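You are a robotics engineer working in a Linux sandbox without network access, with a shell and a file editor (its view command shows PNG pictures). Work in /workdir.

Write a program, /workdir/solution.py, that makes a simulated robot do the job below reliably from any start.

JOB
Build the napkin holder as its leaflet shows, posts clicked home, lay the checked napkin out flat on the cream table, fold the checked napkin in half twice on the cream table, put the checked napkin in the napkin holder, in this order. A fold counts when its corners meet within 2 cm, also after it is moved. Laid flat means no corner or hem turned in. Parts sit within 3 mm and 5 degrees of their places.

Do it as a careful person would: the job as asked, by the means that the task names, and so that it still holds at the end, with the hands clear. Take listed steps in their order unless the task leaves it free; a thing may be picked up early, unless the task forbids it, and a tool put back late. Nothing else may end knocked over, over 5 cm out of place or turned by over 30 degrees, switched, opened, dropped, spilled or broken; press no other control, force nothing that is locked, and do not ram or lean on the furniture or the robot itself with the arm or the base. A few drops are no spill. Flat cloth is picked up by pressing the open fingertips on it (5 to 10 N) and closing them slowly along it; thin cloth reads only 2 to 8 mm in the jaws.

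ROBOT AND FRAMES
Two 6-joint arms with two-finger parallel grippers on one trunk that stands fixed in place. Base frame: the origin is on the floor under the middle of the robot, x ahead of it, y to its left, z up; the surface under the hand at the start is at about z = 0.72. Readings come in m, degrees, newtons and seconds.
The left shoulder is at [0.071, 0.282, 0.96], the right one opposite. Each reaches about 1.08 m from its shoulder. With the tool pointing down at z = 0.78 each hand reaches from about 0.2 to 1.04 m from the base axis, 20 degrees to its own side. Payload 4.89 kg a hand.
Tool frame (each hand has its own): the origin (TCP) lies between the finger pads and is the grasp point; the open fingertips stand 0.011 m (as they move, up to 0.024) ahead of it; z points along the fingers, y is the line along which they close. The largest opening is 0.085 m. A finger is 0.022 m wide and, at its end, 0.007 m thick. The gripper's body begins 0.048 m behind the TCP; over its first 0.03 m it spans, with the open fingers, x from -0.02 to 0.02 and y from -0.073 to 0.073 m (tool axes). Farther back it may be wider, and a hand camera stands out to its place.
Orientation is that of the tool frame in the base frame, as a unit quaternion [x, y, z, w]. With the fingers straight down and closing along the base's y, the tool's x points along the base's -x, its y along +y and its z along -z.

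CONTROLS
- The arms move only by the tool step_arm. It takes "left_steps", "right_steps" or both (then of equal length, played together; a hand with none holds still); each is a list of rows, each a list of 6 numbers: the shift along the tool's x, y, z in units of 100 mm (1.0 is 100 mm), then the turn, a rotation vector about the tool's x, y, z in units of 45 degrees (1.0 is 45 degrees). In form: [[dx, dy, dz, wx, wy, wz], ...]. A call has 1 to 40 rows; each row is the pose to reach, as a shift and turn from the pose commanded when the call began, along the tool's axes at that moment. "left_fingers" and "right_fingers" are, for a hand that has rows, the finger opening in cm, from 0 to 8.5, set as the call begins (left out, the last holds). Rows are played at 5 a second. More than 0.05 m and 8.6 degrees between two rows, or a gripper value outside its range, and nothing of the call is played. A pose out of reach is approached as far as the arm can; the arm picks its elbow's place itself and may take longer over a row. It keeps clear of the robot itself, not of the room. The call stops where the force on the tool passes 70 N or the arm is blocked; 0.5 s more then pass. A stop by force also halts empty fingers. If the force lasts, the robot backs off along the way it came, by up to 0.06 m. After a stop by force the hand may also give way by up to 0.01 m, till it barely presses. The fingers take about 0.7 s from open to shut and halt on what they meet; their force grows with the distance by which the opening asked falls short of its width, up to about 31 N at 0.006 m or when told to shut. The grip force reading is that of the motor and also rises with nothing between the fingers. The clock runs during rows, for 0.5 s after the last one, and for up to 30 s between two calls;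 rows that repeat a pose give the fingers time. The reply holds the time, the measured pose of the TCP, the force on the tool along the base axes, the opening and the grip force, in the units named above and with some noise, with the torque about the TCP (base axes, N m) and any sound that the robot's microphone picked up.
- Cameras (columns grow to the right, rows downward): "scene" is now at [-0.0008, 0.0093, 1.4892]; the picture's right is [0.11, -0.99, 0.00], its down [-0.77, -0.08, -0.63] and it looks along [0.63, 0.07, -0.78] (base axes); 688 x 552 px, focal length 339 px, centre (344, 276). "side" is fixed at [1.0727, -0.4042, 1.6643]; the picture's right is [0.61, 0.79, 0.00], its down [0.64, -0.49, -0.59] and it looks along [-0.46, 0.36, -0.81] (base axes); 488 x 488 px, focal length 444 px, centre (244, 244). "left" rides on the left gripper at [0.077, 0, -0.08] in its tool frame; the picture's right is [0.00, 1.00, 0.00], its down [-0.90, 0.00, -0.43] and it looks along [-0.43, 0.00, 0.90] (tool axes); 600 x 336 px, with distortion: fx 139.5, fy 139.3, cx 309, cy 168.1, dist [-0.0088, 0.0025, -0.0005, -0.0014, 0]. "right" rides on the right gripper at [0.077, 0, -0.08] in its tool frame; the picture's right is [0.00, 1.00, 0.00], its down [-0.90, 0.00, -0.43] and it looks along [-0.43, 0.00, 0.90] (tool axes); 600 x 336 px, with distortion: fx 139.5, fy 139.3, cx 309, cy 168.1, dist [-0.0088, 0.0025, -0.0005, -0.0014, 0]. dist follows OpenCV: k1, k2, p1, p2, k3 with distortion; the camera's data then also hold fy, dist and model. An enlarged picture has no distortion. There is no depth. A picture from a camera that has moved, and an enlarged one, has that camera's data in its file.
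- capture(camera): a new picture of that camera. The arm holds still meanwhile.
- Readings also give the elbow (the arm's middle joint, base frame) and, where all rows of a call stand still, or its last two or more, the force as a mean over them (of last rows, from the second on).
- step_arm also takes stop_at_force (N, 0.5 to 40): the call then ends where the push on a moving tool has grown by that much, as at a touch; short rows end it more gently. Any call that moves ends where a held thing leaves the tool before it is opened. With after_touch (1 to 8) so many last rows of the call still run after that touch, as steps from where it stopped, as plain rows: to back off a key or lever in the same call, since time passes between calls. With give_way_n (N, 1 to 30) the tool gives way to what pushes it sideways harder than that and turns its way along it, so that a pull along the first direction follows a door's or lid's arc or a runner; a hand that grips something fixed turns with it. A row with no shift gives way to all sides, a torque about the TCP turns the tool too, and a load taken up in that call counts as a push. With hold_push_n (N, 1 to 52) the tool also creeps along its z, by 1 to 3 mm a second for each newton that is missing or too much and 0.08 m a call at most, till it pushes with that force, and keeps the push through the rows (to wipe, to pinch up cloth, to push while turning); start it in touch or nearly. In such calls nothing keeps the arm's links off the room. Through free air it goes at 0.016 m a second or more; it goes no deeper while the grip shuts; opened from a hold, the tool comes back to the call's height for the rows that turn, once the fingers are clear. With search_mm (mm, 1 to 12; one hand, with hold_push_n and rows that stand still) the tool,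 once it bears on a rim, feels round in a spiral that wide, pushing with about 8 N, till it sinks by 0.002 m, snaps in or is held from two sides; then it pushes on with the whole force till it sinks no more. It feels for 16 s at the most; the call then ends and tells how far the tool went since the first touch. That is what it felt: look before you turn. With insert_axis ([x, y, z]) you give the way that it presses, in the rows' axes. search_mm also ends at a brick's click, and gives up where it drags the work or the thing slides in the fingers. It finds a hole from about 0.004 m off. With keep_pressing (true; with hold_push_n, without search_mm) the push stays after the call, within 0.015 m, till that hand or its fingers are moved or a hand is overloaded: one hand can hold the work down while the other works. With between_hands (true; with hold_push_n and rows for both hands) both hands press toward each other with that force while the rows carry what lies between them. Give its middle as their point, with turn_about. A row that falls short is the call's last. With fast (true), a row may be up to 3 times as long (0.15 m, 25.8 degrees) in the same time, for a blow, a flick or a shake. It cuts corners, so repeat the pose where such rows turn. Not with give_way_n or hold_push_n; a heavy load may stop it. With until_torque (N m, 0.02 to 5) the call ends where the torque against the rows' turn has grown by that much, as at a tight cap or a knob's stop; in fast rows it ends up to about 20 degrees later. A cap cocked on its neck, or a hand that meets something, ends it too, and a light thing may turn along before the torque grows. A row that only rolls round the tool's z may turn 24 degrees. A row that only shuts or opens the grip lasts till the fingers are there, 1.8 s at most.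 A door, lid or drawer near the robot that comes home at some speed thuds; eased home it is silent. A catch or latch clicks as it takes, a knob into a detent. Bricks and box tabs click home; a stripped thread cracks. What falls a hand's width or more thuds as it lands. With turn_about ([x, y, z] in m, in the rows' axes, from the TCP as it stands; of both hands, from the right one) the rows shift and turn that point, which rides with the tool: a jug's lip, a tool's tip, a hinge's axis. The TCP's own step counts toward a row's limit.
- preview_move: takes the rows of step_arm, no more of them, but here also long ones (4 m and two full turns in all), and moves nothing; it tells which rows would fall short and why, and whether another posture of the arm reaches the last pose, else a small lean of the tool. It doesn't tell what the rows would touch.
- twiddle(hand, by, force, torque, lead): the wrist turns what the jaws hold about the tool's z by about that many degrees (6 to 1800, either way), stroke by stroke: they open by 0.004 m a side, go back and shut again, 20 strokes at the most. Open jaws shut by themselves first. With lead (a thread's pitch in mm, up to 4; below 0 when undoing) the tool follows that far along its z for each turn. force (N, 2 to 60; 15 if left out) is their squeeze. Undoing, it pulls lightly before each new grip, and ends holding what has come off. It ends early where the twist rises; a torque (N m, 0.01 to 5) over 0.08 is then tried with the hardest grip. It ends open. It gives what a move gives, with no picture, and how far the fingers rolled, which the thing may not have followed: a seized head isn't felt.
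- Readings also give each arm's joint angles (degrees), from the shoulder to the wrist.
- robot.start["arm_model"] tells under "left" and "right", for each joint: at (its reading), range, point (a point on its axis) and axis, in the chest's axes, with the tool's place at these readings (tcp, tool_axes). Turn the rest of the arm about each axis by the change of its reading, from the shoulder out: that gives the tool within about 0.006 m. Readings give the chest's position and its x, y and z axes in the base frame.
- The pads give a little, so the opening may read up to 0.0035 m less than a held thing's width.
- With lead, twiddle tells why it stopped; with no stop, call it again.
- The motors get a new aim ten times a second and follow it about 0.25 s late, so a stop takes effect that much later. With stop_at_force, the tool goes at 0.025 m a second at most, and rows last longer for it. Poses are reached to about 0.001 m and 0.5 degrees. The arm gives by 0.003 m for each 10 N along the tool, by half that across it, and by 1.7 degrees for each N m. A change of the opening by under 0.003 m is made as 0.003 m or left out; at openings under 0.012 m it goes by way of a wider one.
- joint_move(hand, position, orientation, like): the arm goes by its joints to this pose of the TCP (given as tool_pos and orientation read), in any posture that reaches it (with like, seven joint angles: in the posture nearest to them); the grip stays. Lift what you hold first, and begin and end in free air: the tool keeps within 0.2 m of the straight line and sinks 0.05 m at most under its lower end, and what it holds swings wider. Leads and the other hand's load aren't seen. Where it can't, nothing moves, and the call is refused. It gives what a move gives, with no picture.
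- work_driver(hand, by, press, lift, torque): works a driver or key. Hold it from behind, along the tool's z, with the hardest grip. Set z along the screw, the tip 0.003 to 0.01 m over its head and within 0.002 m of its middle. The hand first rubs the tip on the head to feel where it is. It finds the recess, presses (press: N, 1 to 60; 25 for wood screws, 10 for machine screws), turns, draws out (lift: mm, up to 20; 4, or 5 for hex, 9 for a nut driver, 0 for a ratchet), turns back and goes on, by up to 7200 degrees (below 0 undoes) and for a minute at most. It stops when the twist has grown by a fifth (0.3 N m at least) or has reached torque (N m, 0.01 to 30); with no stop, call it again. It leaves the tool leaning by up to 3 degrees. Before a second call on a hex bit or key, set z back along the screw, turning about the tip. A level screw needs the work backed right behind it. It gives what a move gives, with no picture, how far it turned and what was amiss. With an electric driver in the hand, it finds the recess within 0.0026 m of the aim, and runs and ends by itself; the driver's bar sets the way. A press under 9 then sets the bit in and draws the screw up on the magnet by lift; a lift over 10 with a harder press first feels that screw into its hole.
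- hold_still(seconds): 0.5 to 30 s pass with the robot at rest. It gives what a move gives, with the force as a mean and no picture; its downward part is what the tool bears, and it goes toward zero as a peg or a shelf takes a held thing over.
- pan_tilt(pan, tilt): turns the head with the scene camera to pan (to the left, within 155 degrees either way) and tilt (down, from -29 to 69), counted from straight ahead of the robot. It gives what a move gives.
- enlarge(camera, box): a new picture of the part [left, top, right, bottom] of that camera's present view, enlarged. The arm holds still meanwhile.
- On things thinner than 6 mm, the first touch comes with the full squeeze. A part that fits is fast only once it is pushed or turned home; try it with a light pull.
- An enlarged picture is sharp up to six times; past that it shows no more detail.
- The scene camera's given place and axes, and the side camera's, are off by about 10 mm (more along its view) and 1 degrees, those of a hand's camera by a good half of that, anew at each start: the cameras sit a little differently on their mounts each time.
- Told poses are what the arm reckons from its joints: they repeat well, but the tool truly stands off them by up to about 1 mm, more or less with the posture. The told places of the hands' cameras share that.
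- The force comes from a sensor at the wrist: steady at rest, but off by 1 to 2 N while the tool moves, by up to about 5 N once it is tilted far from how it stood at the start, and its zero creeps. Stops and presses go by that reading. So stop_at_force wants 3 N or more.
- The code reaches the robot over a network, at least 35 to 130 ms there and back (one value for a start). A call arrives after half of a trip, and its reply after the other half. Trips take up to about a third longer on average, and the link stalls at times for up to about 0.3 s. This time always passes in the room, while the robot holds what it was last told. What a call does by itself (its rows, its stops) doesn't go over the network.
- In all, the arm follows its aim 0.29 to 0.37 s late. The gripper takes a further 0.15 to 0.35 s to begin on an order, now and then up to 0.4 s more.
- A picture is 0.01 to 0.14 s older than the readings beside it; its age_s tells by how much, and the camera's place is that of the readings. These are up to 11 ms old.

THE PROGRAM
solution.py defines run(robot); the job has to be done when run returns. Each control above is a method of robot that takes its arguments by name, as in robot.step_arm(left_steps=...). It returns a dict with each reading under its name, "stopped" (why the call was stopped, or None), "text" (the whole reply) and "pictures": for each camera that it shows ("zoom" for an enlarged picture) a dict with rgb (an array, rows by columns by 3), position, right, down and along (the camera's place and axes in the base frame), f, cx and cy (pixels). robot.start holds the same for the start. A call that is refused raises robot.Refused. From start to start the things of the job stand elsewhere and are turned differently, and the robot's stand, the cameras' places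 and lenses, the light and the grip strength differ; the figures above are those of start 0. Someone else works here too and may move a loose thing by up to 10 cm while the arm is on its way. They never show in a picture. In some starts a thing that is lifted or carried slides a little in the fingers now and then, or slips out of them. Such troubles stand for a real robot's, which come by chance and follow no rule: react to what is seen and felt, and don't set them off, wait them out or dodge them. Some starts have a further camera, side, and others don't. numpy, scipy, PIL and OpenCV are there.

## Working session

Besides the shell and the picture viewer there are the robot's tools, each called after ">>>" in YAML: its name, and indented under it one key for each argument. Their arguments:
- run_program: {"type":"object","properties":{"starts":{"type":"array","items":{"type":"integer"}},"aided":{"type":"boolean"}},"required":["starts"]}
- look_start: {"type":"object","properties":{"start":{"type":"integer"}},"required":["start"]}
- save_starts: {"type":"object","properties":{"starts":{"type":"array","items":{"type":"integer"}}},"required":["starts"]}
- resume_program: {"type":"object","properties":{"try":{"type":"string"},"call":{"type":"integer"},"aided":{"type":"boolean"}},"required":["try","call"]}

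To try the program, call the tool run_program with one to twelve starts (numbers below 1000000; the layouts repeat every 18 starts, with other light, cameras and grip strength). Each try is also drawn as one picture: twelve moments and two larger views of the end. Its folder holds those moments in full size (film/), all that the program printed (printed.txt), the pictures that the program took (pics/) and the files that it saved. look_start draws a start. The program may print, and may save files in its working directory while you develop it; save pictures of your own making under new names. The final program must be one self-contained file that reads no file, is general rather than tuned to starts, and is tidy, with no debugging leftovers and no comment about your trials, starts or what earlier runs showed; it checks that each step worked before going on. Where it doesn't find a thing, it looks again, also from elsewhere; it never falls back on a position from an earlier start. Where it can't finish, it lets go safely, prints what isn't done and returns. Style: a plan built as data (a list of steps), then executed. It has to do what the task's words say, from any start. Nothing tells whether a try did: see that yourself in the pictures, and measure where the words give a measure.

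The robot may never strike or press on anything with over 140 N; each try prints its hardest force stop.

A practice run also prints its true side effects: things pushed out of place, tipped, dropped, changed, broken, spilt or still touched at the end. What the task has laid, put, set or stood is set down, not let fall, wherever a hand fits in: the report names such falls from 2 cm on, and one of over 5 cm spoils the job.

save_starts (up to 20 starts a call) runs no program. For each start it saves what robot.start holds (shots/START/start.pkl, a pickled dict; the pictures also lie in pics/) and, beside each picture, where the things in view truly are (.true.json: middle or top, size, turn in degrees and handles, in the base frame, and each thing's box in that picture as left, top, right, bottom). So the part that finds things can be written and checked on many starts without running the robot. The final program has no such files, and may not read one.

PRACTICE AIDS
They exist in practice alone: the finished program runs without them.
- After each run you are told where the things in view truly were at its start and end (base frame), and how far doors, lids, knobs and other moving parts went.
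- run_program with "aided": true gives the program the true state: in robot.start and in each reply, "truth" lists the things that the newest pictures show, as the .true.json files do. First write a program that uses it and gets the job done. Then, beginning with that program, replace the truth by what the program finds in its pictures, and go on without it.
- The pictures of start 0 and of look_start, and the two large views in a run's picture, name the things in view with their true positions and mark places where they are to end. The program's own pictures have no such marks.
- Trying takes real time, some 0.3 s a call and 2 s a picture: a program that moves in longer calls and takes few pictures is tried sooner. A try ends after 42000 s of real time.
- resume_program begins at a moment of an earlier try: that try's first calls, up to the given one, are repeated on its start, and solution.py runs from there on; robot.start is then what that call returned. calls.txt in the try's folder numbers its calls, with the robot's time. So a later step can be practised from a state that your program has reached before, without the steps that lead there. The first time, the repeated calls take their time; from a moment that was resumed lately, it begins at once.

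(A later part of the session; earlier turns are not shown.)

```bash
cd /workdir; cat tmp/bl.py; cat ds.py; cat tmp/tr.py; cat lib.py; grep -n "def untinted" -A14 src/*.py | head -40; grep -l "stow" runs/05[89]*/log.txt runs/060*/log.txt
```

```text
import sys; sys.path.insert(0,'/workdir')
from ds import *
globals().update(g); ims=[]
for f in sorted(glob.glob('runs/0[3-6]*/d*_state.pk')):
    s=pickle.load(open(f,'rb'))
    if s['truth'] is None or s['holder'] is None: continue
    H=np.linalg.inv(s['holder']); inh=np.abs(apply(H,np.array(s['truth']['centre']))[:2]).max()<.1
    if not inh and not f.endswith('060_state.pk'): continue
    v,_=reload_view(g,f.replace('_state.pk','_cloth.pkl')); P=Plan(s['holder'][:3,3],.15,.002,PLATE_TOP+.003); G=P.grid(); b=blueness(v,G)
    m=np.abs(apply(H,G)[...,:2]).max(-1)<.1
    if inh:
        c=np.linalg.norm((G-s['truth']['centre'])[...,:2],axis=2)<.07
        print(f[5:-9],'IN cloth',np.nanpercentile(b[c],[10,25,50,90]).round(2),'tray',np.nanpercentile(b[m],[2,5,10,20]).round(2))
        ims+=[np.nan_to_num(P.draw(v,v.rgb.astype(np.float32))),np.nan_to_num(b)*255]
    elif np.isfinite(b[m]).sum()>100: print(f[5:-9],'plate',np.nanpercentile(b[m],[50,90,99]).round(2))
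sheet(ims,6,'out',2)
"""dev: dataset of traced napkins"""
from lib import *
import numpy as np,cv2,glob,pickle,os
g=load('core','eye','fit','find','outline')
def dataset(pattern):
    out=[]
    for f in sorted(glob.glob(pattern)):
        s=pickle.load(open(f.replace('_cloth.pkl','_state.pk'),'rb'))
        if s['middle'] is None or s['truth'] is None: continue
        v,_=reload_view(g,f)
        H=np.linalg.inv(s['holder']) if s['holder'] is not None else None
        n,whole=g['trace'](v,s['middle'],lambda p:(g['inside'](s['table'],p)>-0.02)&(np.abs(g['apply'](H,p)[...,:2]).max(-1)>0.132))
        if n is None or not whole: continue
        out.append((f.split('/')[-2][1:]+':'+os.path.basename(f)[1:4],n,v,np.array(s['truth']['own_corners']),s))
    return out
def ortho(n,v,half=0.21,k=1.5):
    im=np.nan_to_num(n.plan.draw(v,v.rgb.astype(np.float32))); c=n.plan.cells(n.middle).astype(int); h=int(half/n.plan.cell)
    im=cv2.resize(np.ascontiguousarray(im[c[0]-h:c[0]+h,c[1]-h:c[1]+h][::-1,::-1]),None,fx=k,fy=k,interpolation=cv2.INTER_CUBIC).clip(0,255).astype(np.uint8)
    px=lambda p:tuple(((c+h-1-n.plan.cells(p))[::-1]*k+k/2).astype(int).tolist())
    return im,px
"planner on recorded states"
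import sys; sys.path.insert(0,'/workdir')
import ds,types,time,pickle,cv2
from ds import *
G=load('core','eye','fit','find','outline','bench','build','hands','room','flat'); ds.g.update(G); globals().update(G)
D=sum((dataset(p) for p in sys.argv[1:]),[]); ims=[];L=[]
for name,n,v,c,s in D:
    b=Bench(types.SimpleNamespace(start=pickle.load(open('shots/0/start.pkl','rb'))))
    b.table,b.holder,b.spot,b.trail=s['table'],s['holder'],s['spot'],s['trail']; b.back,b.back_end=s['back']; b.fitted={k:(POST if k[0]=='post' else SLAT) for k in SEATS}; b.missed=[]
    im,px=ortho(n,v,half=.23,k=1.2); t=time.time()
    for p in c: cv2.circle(im,px(p),3,(255,0,0),-1)
    if n.share>.45: cv2.polylines(im,[np.array([px(p) for p in n.corners])],True,(0,160,0),1)
    try:
        p=best_round(b,n,False,False)
        for hand,h in p.grasp.holds.items(): cv2.line(im,px(h.point-h.across*.025),px(h.point+h.across*.025),(255,0,255) if hand=='left' else (0,255,0),3)
        txt=f"{p.grasp.shape.drop} {p.grasp.cost:.1f} {p.cost:.1f} sp{p.spin:.0f} w{heading(p.way):.0f} {p.grasp.apex or ''} r{p.run-p.grasp.shape.length/2:.2f} {'F'*p.turned}"
    except Trouble: txt='none'
    cv2.putText(im,txt+f' {time.time()-t:.0f}s',(3,im.shape[0]-5),0,0.38,(0,0,0),1)
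    ims.append(im);L.append(name[8:])
sheet(ims,7,'out',1,L)
"""dev: load src modules into one namespace"""
import pickle,glob,sys,time
def load(*names):
    g={'__name__':'sol'}
    for n in names: exec(compile(open(f'/workdir/src/{n}.py').read(),n+'.py','exec'),g)
    del g['__name__']
    return g
def sheet(ims,cols,out,sc=1.0,labels=None):
    import cv2,numpy as np
    L=[]
    for k,i in enumerate(ims):
        i=np.nan_to_num(np.asarray(i)).clip(0,255).astype(np.uint8)
        if i.ndim==2: i=np.dstack([i]*3)
        i=cv2.resize(np.ascontiguousarray(i[:,:,::-1]),None,fx=sc,fy=sc,interpolation=cv2.INTER_AREA)
        if labels: cv2.putText(i,str(labels[k]),(3,12),0,0.42,(0,0,255),1)
        L.append(i)
    W=max(i.shape[1] for i in L); rows=[]
    for k in range(0,len(L),cols):
        g=L[k:k+cols]; H=max(i.shape[0] for i in g); r=np.zeros((H,W*cols,3),np.uint8)
        for j,i in enumerate(g): r[:i.shape[0],j*W:j*W+i.shape[1]]=i
        rows.append(r)
    cv2.imwrite('/workdir/tmp/'+out+'.png',np.vstack(rows))
def survey():
    return {int(f.split('start')[1].split('/')[0]):pickle.load(open(f,'rb')) for f in sorted(glob.glob('/workdir/runs/016_*/data.pkl'))}
def reload_view(g,f):
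    "dbg pickle -> View, things"
    v,things=pickle.load(open(f,'rb')); T=v['told']
    w=g['View'](dict(rgb=v['rgb'],position=T[:3,3],right=T[:3,0],down=T[:3,1],along=T[:3,2],f=v['f'],cx=v['centre'][0]+.5,cy=v['centre'][1]+.5),white=v['white'])
    w.frame=v['frame']; w.fingers=[(g['Shape'](b),F) for b,F in v['fingers']]
    kinds={len(g[k].boxes):g[k] for k in('POST','SLAT','PLATE')}
    return w,[(kinds.get(len(b)) or g['Shape'](b),F) for b,F in things]
src/find.py:21:def untinted(view):
src/find.py-22-    """The logarithms of the picture's red, green and blue, with the table made grey."""
src/find.py-23-    return cv2.split((view.logs - view.white * tint_kept(view.logs)).astype(np.float32))
src/find.py-24-
src/find.py-25-
src/find.py-26-def colour_maps(view):
src/find.py-27-    """How much each pixel looks like the table, the plate, a post, a slat or the napkin."""
src/find.py-28-    red, green, blue = (cv2.GaussianBlur(colour, (0, 0), 0.8) for colour in untinted(view))
src/find.py-29-    warm, pink = red - blue, red + blue - 2 * green
src/find.py-30-    light = green - np.percentile(green, 90)
src/find.py-31-    return {"table": ramp(abs(warm), 0.11, 0.06) * ramp(abs(pink), 0.08, 0.04) * ramp(light, -0.9, -0.6),
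src/find.py-32-            PLATE: ramp(warm, -0.07, -0.13) * ramp(warm, -0.4, -0.3) * ramp(pink, -0.04, 0),
src/find.py-33-            POST: ramp(pink, 0.02, 0.07) * ramp(pink, 0.42, 0.32) * ramp(warm, -0.13, -0.03),
src/find.py-34-            SLAT: ramp(warm, 0.15, 0.28) * ramp(pink, 0.06, 0.01),
src/find.py-35-            "napkin": ramp(warm, -0.28, -0.38)}
runs/059_start59/log.txt
runs/060_start72/log.txt
runs/060_start77/log.txt
```

```bash
cd /workdir; cat src/find.py src/fit.py
```

```text
# ---------------------------------------------------------------- finding things

def ramp(values, zero, one):
    return np.clip((values - zero) / (one - zero), 0, 1)


def tint_kept(logs):
    """The share of their tint that colours keep; the camera washes it out of the brightest."""
    return ramp(logs[..., 1:2], np.log(268), np.log(225))


def table_white(view):
    """The table's tint, taken from the brightest of what lies below the camera."""
    colours = Plan(view.place, 0.6, 0.01).draw(view, view.logs).reshape(-1, 3)
    colours = colours[(colours[:, 1] > np.nanpercentile(colours[:, 1], 95) - 0.22) & (tint_kept(colours)[:, 0] > 0.5)]
    return np.median((colours - colours.mean(1, keepdims=True)) / tint_kept(colours), axis=0)


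def untinted(view):
    """The logarithms of the picture's red, green and blue, with the table made grey."""
    return cv2.split((view.logs - view.white * tint_kept(view.logs)).astype(np.float32))


def colour_maps(view):
    """How much each pixel looks like the table, the plate, a post, a slat or the napkin."""
    red, green, blue = (cv2.GaussianBlur(colour, (0, 0), 0.8) for colour in untinted(view))
    warm, pink = red - blue, red + blue - 2 * green
    light = green - np.percentile(green, 90)
    return {"table": ramp(abs(warm), 0.11, 0.06) * ramp(abs(pink), 0.08, 0.04) * ramp(light, -0.9, -0.6),
            PLATE: ramp(warm, -0.07, -0.13) * ramp(warm, -0.4, -0.3) * ramp(pink, -0.04, 0),
            POST: ramp(pink, 0.02, 0.07) * ramp(pink, 0.42, 0.32) * ramp(warm, -0.13, -0.03),
            SLAT: ramp(warm, 0.15, 0.28) * ramp(pink, 0.06, 0.01),
            "napkin": ramp(warm, -0.28, -0.38)}


class Plan:
    """A square map of a level plane; rows run along x and columns along y."""

    def __init__(self, middle, half, cell, z=TABLE):
        self.cell, self.count = cell, int(2 * half / cell)
        self.origin = vec(middle[0] - half, middle[1] - half, z)

    def places(self, cells):
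        return self.origin + np.insert(np.asarray(cells, float), 2, 0, axis=-1) * self.cell

    def cells(self, places):
        return (np.asarray(places) - self.origin)[..., :2] / self.cell

    def grid(self):
        return self.places(np.indices((self.count,) * 2).transpose(1, 2, 0))

    def draw(self, view, image):
        return view.sample(view.project(self.grid()), image)


def lookup(view, mask, points, unseen):
    pixels = np.rint(view.project(points)).astype(int)
    shown = ((pixels >= 0) & (pixels < mask.shape[::-1])).all(-1)
    return np.where(shown, mask[pixels[..., 1] * shown, pixels[..., 0] * shown], unseen)


def resting(shape, axes, place):
    """The frame of the shape with these axes as it rests on the given point."""
    return pose(place - UP * (shape.corners @ axes.T)[:, 2].min(), axes)


def match_outline(view, mask, shape, axes, places, yaws, backdrop=None):
    """The resting frame, over the places and yaws, whose outline best fits the mask, and its score."""
    half = np.abs(axes) @ shape.half
    spots = [np.linspace(-h + 0.002, h - 0.002, 2 if h < 0.01 else 3 if h < 0.05 else 7) for h in half[:2]]
    inner = np.array(list(itertools.product(*spots, (0.003, 2 * half[2] - 0.003))))
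    gap = 0.004 + min(half[:2]) / 6
    rim = np.array([(x, side * (half[1] + gap), 0) for x in spots[0][::2] for side in (-1, 1)]
                   + [(side * (half[0] + gap), y, 0) for y in spots[1] for side in (-1, 1)])
    best = (-1.0, None)
    for yaw in yaws if len(places) else ():
        spin = turn(UP, yaw)
        around = places[:, None] + rim @ spin.T
        outer = np.minimum(lookup(view, mask, around, 0.3), lookup(view, mask, around + UP * 2 * half[2], 0.3))
        if backdrop is not None:
            outer = np.maximum(outer, 1 - lookup(view, backdrop, around, 0.3))
        scores = lookup(view, mask, places[:, None] + inner @ spin.T, 0.4).mean(1) - 0.6 * outer.mean(1)
        if scores.max() > best[0]:
            best = (float(scores.max()), resting(shape, spin @ axes, places[scores.argmax()]))
    return best


def find_plate(view):
    """The frame of the middle of the plate's top, or None."""
    maps, plan = colour_maps(view), Plan(view.place, 0.9, 0.01)
    solid = cv2.blur(np.nan_to_num(plan.draw(view, maps[PLATE])), (13, 13)) > 0.75
    places = plan.places(np.argwhere(solid))
    for _ in range(3):
        score, frame = match_outline(view, maps[PLATE], SLAB, np.eye(3), places, range(0, 90, 5), maps["table"])
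        if score < 0.3:
            break
        frame, share = best_around(lambda guess: fit_flat([view], PLATE, guess, (0.012, 0.008, 0.005, 0.003)), frame, 0.02)
        if share > 0.4:
            return frame
        places = places[np.linalg.norm(places - frame[:3, 3], axis=1) > 0.12]
    return None


def find_table(view, holder):
    """The corners, anticlockwise, of the part of the table top that reaches to just behind the plate."""
    plan = Plan(holder[:3, 3], 0.9, 0.005)
    bare = ndimage.binary_opening(plan.draw(view, colour_maps(view)["table"]) > 0.5, iterations=3)
    bare[int(plan.cells(holder[:3, 3] + 0.32)[0]):] = False
    labels, _ = ndimage.label(bare)
    near = np.linalg.norm(plan.grid() - holder[:3, 3], axis=2) < 0.22
    cells = np.argwhere(np.isin(labels, labels[near & bare])).astype(np.float32)
    if len(cells) < 1000:
        raise Trouble("the table does not show")
    box = cv2.boxPoints(cv2.minAreaRect(cells))
    return plan.places(cv2.convexHull(box)[:, 0])


def inside(outline, points):
    """How far the points lie inside a convex outline that runs anticlockwise."""
    sides = np.roll(outline, -1, 0) - outline
    inward = np.cross(UP, sides / np.linalg.norm(sides, axis=1, keepdims=True))
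    return ((np.asarray(points)[..., None, :] - outline) * inward).sum(-1).min(-1)


LYING, FLAT = turn((0, 1, 0), 90), turn((1, 0, 0), 90)
RESTS = {POST: [(LYING, range(yaw, yaw + 45, 9)) for yaw in (0, 45, 90, 135)] + [(np.eye(3), range(0, 90, 9))],
         SLAT: [(np.eye(3), range(0, 180, 3)), (FLAT, range(0, 180, 3))]}
END_FOR_END = pose(vec(0, 0, 0), turn((1, 0, 0), 180))


def find_parts(view, shape, places, count, others=()):
    """Up to `count` parts of that shape resting on the places, as (frame, share of edges that match)."""
    mask, found = colour_maps(view)[shape], []

    def erase(thing, frame):
        outline = cv2.convexHull(view.project(apply(frame, thing.corners)).clip(-1e4, 1e4).astype(np.int32))
        cv2.fillConvexPoly(mask, outline, 0.15)

    for thing, frame in others:
        if thing is shape:
            erase(thing, frame)
    for _ in range(count + 2):
        places = places[lookup(view, mask, places + UP * 0.01, 0) > 0.4]
        fits = []
        for axes, yaws in RESTS[shape]:
            score, frame = match_outline(view, mask, shape, axes, places, yaws)
            for guess in ([frame, frame @ END_FOR_END] if shape is POST else [frame]) if score > 0.4 else ():
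                fitted, share = fit_flat([view], shape, guess, others=others)
                fits.append((share + 0.5 * score, share, fitted))
        if not fits or len(found) == count:
            break
        _, share, frame = max(fits, key=lambda fit: fit[0])
        erase(shape, frame)
        if share > 0.3:
            found.append((frame, share))
    return found


# ---------------------------------------------------------------- shapes and their edges

SIGNS = np.array(list(itertools.product((-1, 1), repeat=3)), float)


def blocked(points, eye, boxes):
    """Which points have one of the boxes, rows of (middle, half size), between them and the eye?"""
    ray = (eye - points)[:, None] + 1e-12
    near = (boxes[:, :3] - points[:, None]) / ray
    reach = (boxes[:, 3:] - 2e-4) / np.abs(ray)
    return (np.maximum((near - reach).max(2), 0) < np.minimum((near + reach).min(2), 1)).any(1)


class Shape:
    """A rigid thing made of boxes, with points along its creases."""

    def __init__(self, boxes):
        self.boxes = np.array(boxes, float)
        corners = (self.boxes[:, None, :3] + self.boxes[:, None, 3:] * SIGNS).reshape(-1, 3)
        self.middle, self.half = (corners.max(0) + corners.min(0)) / 2, np.ptp(corners, axis=0) / 2
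        self.corners = self.middle + self.half * SIGNS
        self.hull = np.linspace(self.corners[:4], self.corners[4:], 2 + int(self.half[0] / 0.01)).reshape(-1, 3)
        points, runs = [], []
        for box, axis in itertools.product(self.boxes, range(3)):
            run, u, v = np.roll(np.eye(3), -axis, 0)
            length = 2 * box[3 + axis] - 0.003
            steps = np.linspace(-length / 2, length / 2, int(np.clip(length / 0.003, 3, 60)))
            for a, b in itertools.product((-1, 1), repeat=2):
                line = box[:3] + (a * u + b * v) * box[3:] + steps[:, None] * run
                filled = sum(self.holds(line + (c * u + d * v) * 1e-4).astype(int)
                             for c, d in itertools.product((-1, 1), repeat=2))
                points += list(line[filled % 2 == 1])
                runs += [run] * int((filled % 2).sum())
        self.points, self.runs = np.array(points), np.array(runs)

    def holds(self, points):
        return (np.abs(points[:, None] - self.boxes[:, :3]) < self.boxes[:, 3:]).all(2).any(1)


def edge_offsets(view, pixels, normals, span):
    """How far along its normal each pixel lies from the best edge within `span`, and that edge's strength."""
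    steps = np.arange(-span - 2, span + 2.1, 0.5)
    runs = normals[:, ::-1] * (1, -1)
    profile = sum(view.sample(pixels[:, None] + steps[:, None] * normals[:, None] + k * runs[:, None], view.logs)
                  for k in (-1.5, 0, 1.5)) / 3
    slope = np.nan_to_num(np.linalg.norm(profile[:, 4:] - profile[:, :-4], axis=2))
    steps = steps[2:-2]
    peak = (slope[:, 1:-1] >= slope[:, :-2]) & (slope[:, 1:-1] > slope[:, 2:])
    merit = np.minimum(slope[:, 1:-1], 0.6) * peak * np.exp(-(steps[1:-1] / span) ** 2)
    best, rows = merit.argmax(1) + 1, np.arange(len(pixels))
    before, at, after = (slope[rows, best + k] for k in (-1, 0, 1))
    fine = (before - after) / np.minimum(2 * (before - 2 * at + after), -1e-6)
    return steps[best] + 0.5 * fine.clip(-1, 1), np.where(merit.max(1) > 0, at, 0)


def visible_edges(view, shape, frame, others):
    """The shape's edge points that the view shows, with their pixels and normals."""
    points = apply(frame, shape.points)
    pixels = view.project(points)
    runs = view.project(points + shape.runs @ frame[:3, :3].T * 1e-3) - pixels
    length = np.linalg.norm(runs, axis=1)
    shown = ((pixels > 3) & (pixels < vec(*view.rgb.shape[1::-1]) - 4)).all(1) & (length > 3e-4 * view.scale(points))
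    for thing, place in [(shape, frame), *others, *view.fingers]:
        back = np.linalg.inv(place)
        shown[shown] = ~blocked(apply(back, points[shown]), apply(back, view.place), thing.boxes)
    return shape.points[shown], pixels[shown], runs[shown, ::-1] * (1, -1) / length[shown, None]


def fit_edges(views, shape, arrange, leeway, spans, others=()):
    """Find the values for which `arrange` (values -> the shape's frame, the cameras' trim) lays the shape's edges
    on those in the views. `leeway` is the expected size of each value and `spans` the search widths in m.
    Returns the values and the share of the edges that match."""
    def arranged(values):
        frame, trim = arrange(values)
        for view in views:
            view.frame = view.frame if trim is None else view.told @ trim
        return frame

    def misses(values):
        frame = arranged(values)
        return np.concatenate([((view.project(apply(frame, points)) - goals) * normals).sum(1)
                               for view, (points, goals, normals) in zip(views, matches)])

    leeway, values = np.array(leeway, float), np.zeros(len(leeway))
    for span in spans:
        frame, matches, strengths, widths = arranged(values), [], [], []
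        for view in views:
            points, pixels, normals = visible_edges(view, shape, frame, others)
            if len(points) < 12:
                return values, 0.0
            width = max(2.0, np.ceil(span * np.median(view.scale(apply(frame, points)))))
            offsets, strength = edge_offsets(view, pixels, normals, width)
            matches.append((points, pixels + offsets[:, None] * normals, normals))
            strengths.append(strength)
            widths.append(np.full(len(points), max(0.7, width / 4)))
        trust, widths = np.clip((np.concatenate(strengths) - 0.04) / 0.12, 0, 1), np.concatenate(widths)
        miss = misses(values)
        slopes = np.column_stack([(misses(values + step) - miss) * 100 for step in np.diag(leeway) / 100])
        change = np.zeros(len(values))
        for spread in (3, 1.5, 1, 1):
            weights = trust / (1 + ((miss + slopes @ change) / (spread * widths)) ** 2) ** 2 / widths ** 2 / 8
            change = -np.linalg.solve(slopes.T * weights @ slopes + np.eye(len(values)),
                                      slopes.T * weights @ miss + values / leeway)
        values = values + change * leeway
    return values, float(np.mean(trust * (np.abs(misses(values)) < 1.8 * widths)))


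def slid(frame, values):
    """The frame, shifted on the table and turned about its own upright."""
    return pose(frame[:3, 3] + vec(values[0], values[1], 0), turn(UP, values[2]) @ frame[:3, :3])


def jolted(frame, values):
    return frame @ pose(values[:3], rotation(np.radians(values[3:6])))


def fit_flat(views, shape, frame, spans=(0.005, 0.003, 0.002, 0.001), others=()):
    values, share = fit_edges(views, shape, lambda v: (slid(frame, v), None), (0.01, 0.01, 10), spans, others)
    return slid(frame, values), share


def best_around(fit, frame, step):
    """The best result of `fit`, which ends with a frame and a share; starts around the frame are tried till one
    matches well."""
    results = []
    for x, y in sorted(itertools.product((0, 1, -1), repeat=2), key=norm):
        results.append(fit(shifted(frame, vec(x, y, 0) * step)))
        if results[-1][-1] > 0.8:
            break
    return max(results, key=lambda result: result[-1] - 0.05 * norm((result[-2] - frame)[:2, 3]) / step)


PITCH, PLATE_TOP = 0.11, TABLE + 0.012
PEGS = [vec(a, b, 0) * PITCH for a, b in ((1, 1), (-1, 1), (-1, -1), (1, -1))]
SLAB = Shape([(0, 0, -0.006, 0.127, 0.127, 0.006)])
PLATE = Shape([*SLAB.boxes] + [(x, y, 0.004, 0.004, 0.004, 0.004) for x, y, _ in PEGS])
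POST = Shape([(0, 0, -0.018, 0.015, 0.015, 0.006), (0, 0, 0.006, 0.008, 0.008, 0.018)]
             + [(a * 0.01075, b * 0.01075, 0.006, 0.00425, 0.00425, 0.018) for a in (-1, 1) for b in (-1, 1)])
SLAT = Shape([(0, 0, 0, 0.1015, 0.006, 0.016)])


def tip_reach(opening):
    """How far the fingertips stand ahead of the TCP."""
    return float(np.interp(opening, (0.02, 0.035, 0.045, 0.06, 0.07, 0.085), (TIP, 0.0235, 0.022, 0.019, 0.016, 0.011)))


@functools.cache
def fingers_shape(opening):
    tip, boxes = tip_reach(opening), [(0, 0, -0.08, 0.022, 0.075, 0.035)]
    for side in (-1, 1):
        boxes += [(0, side * (opening / 2 + 0.0035), tip - 0.019, 0.012, 0.0045, 0.02),
                  (0, side * (opening / 2 + 0.01), tip - 0.035, 0.012, 0.006, 0.024),
                  (0, side * (opening / 2 + 0.02), tip - 0.058, 0.02, 0.022, 0.016)]
    return Shape(boxes)
```

```bash
cd /workdir; sed -i "s/    s=pickle.load(open(f,'rb'))/    try: s=pickle.load(open(f,'rb'))\n    except Exception: continue/" tmp/bl.py; python3 tmp/bl.py 2>&1 | tail -40
```

```text
032_start27/d060 plate [0.19 0.21 0.22]
032_start28/d081 IN cloth [0.33 0.61 0.68 0.7 ] tray [0.09 0.12 0.14 0.16]
032_start32/d060 plate [0.2  0.22 0.23]
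032_start32/d101 IN cloth [0.34 0.63 0.71 0.74] tray [0.01 0.08 0.14 0.18]
053_start28/d007 IN cloth [0.33 0.56 0.73 0.76] tray [0.18 0.2  0.21 0.22]
058_start36/d060 plate [0.19 0.21 0.22]
058_start41/d060 plate [0.19 0.21 0.22]
058_start46/d060 plate [0.18 0.21 0.22]
059_start59/d060 plate [0.18 0.19 0.2 ]
059_start59/d069 IN cloth [0.36 0.68 0.69 0.71] tray [0.14 0.15 0.17 0.19]
059_start70/d060 plate [-0.55 -0.49 -0.43]
060_start72/d060 plate [0.17 0.19 0.2 ]
060_start72/d075 IN cloth [0.39 0.62 0.72 0.74] tray [0.12 0.14 0.16 0.18]
060_start73/d060 plate [0.27 0.29 0.29]
060_start75/d060 plate [0.17 0.2  0.21]
060_start77/d060 plate [0.19 0.21 0.22]
060_start77/d069 IN cloth [0.37 0.69 0.72 0.74] tray [0.16 0.17 0.18 0.2 ]
060_start78/d060 plate [0.2  0.21 0.22]
060_start81/d060 plate [0.19 0.21 0.21]
```

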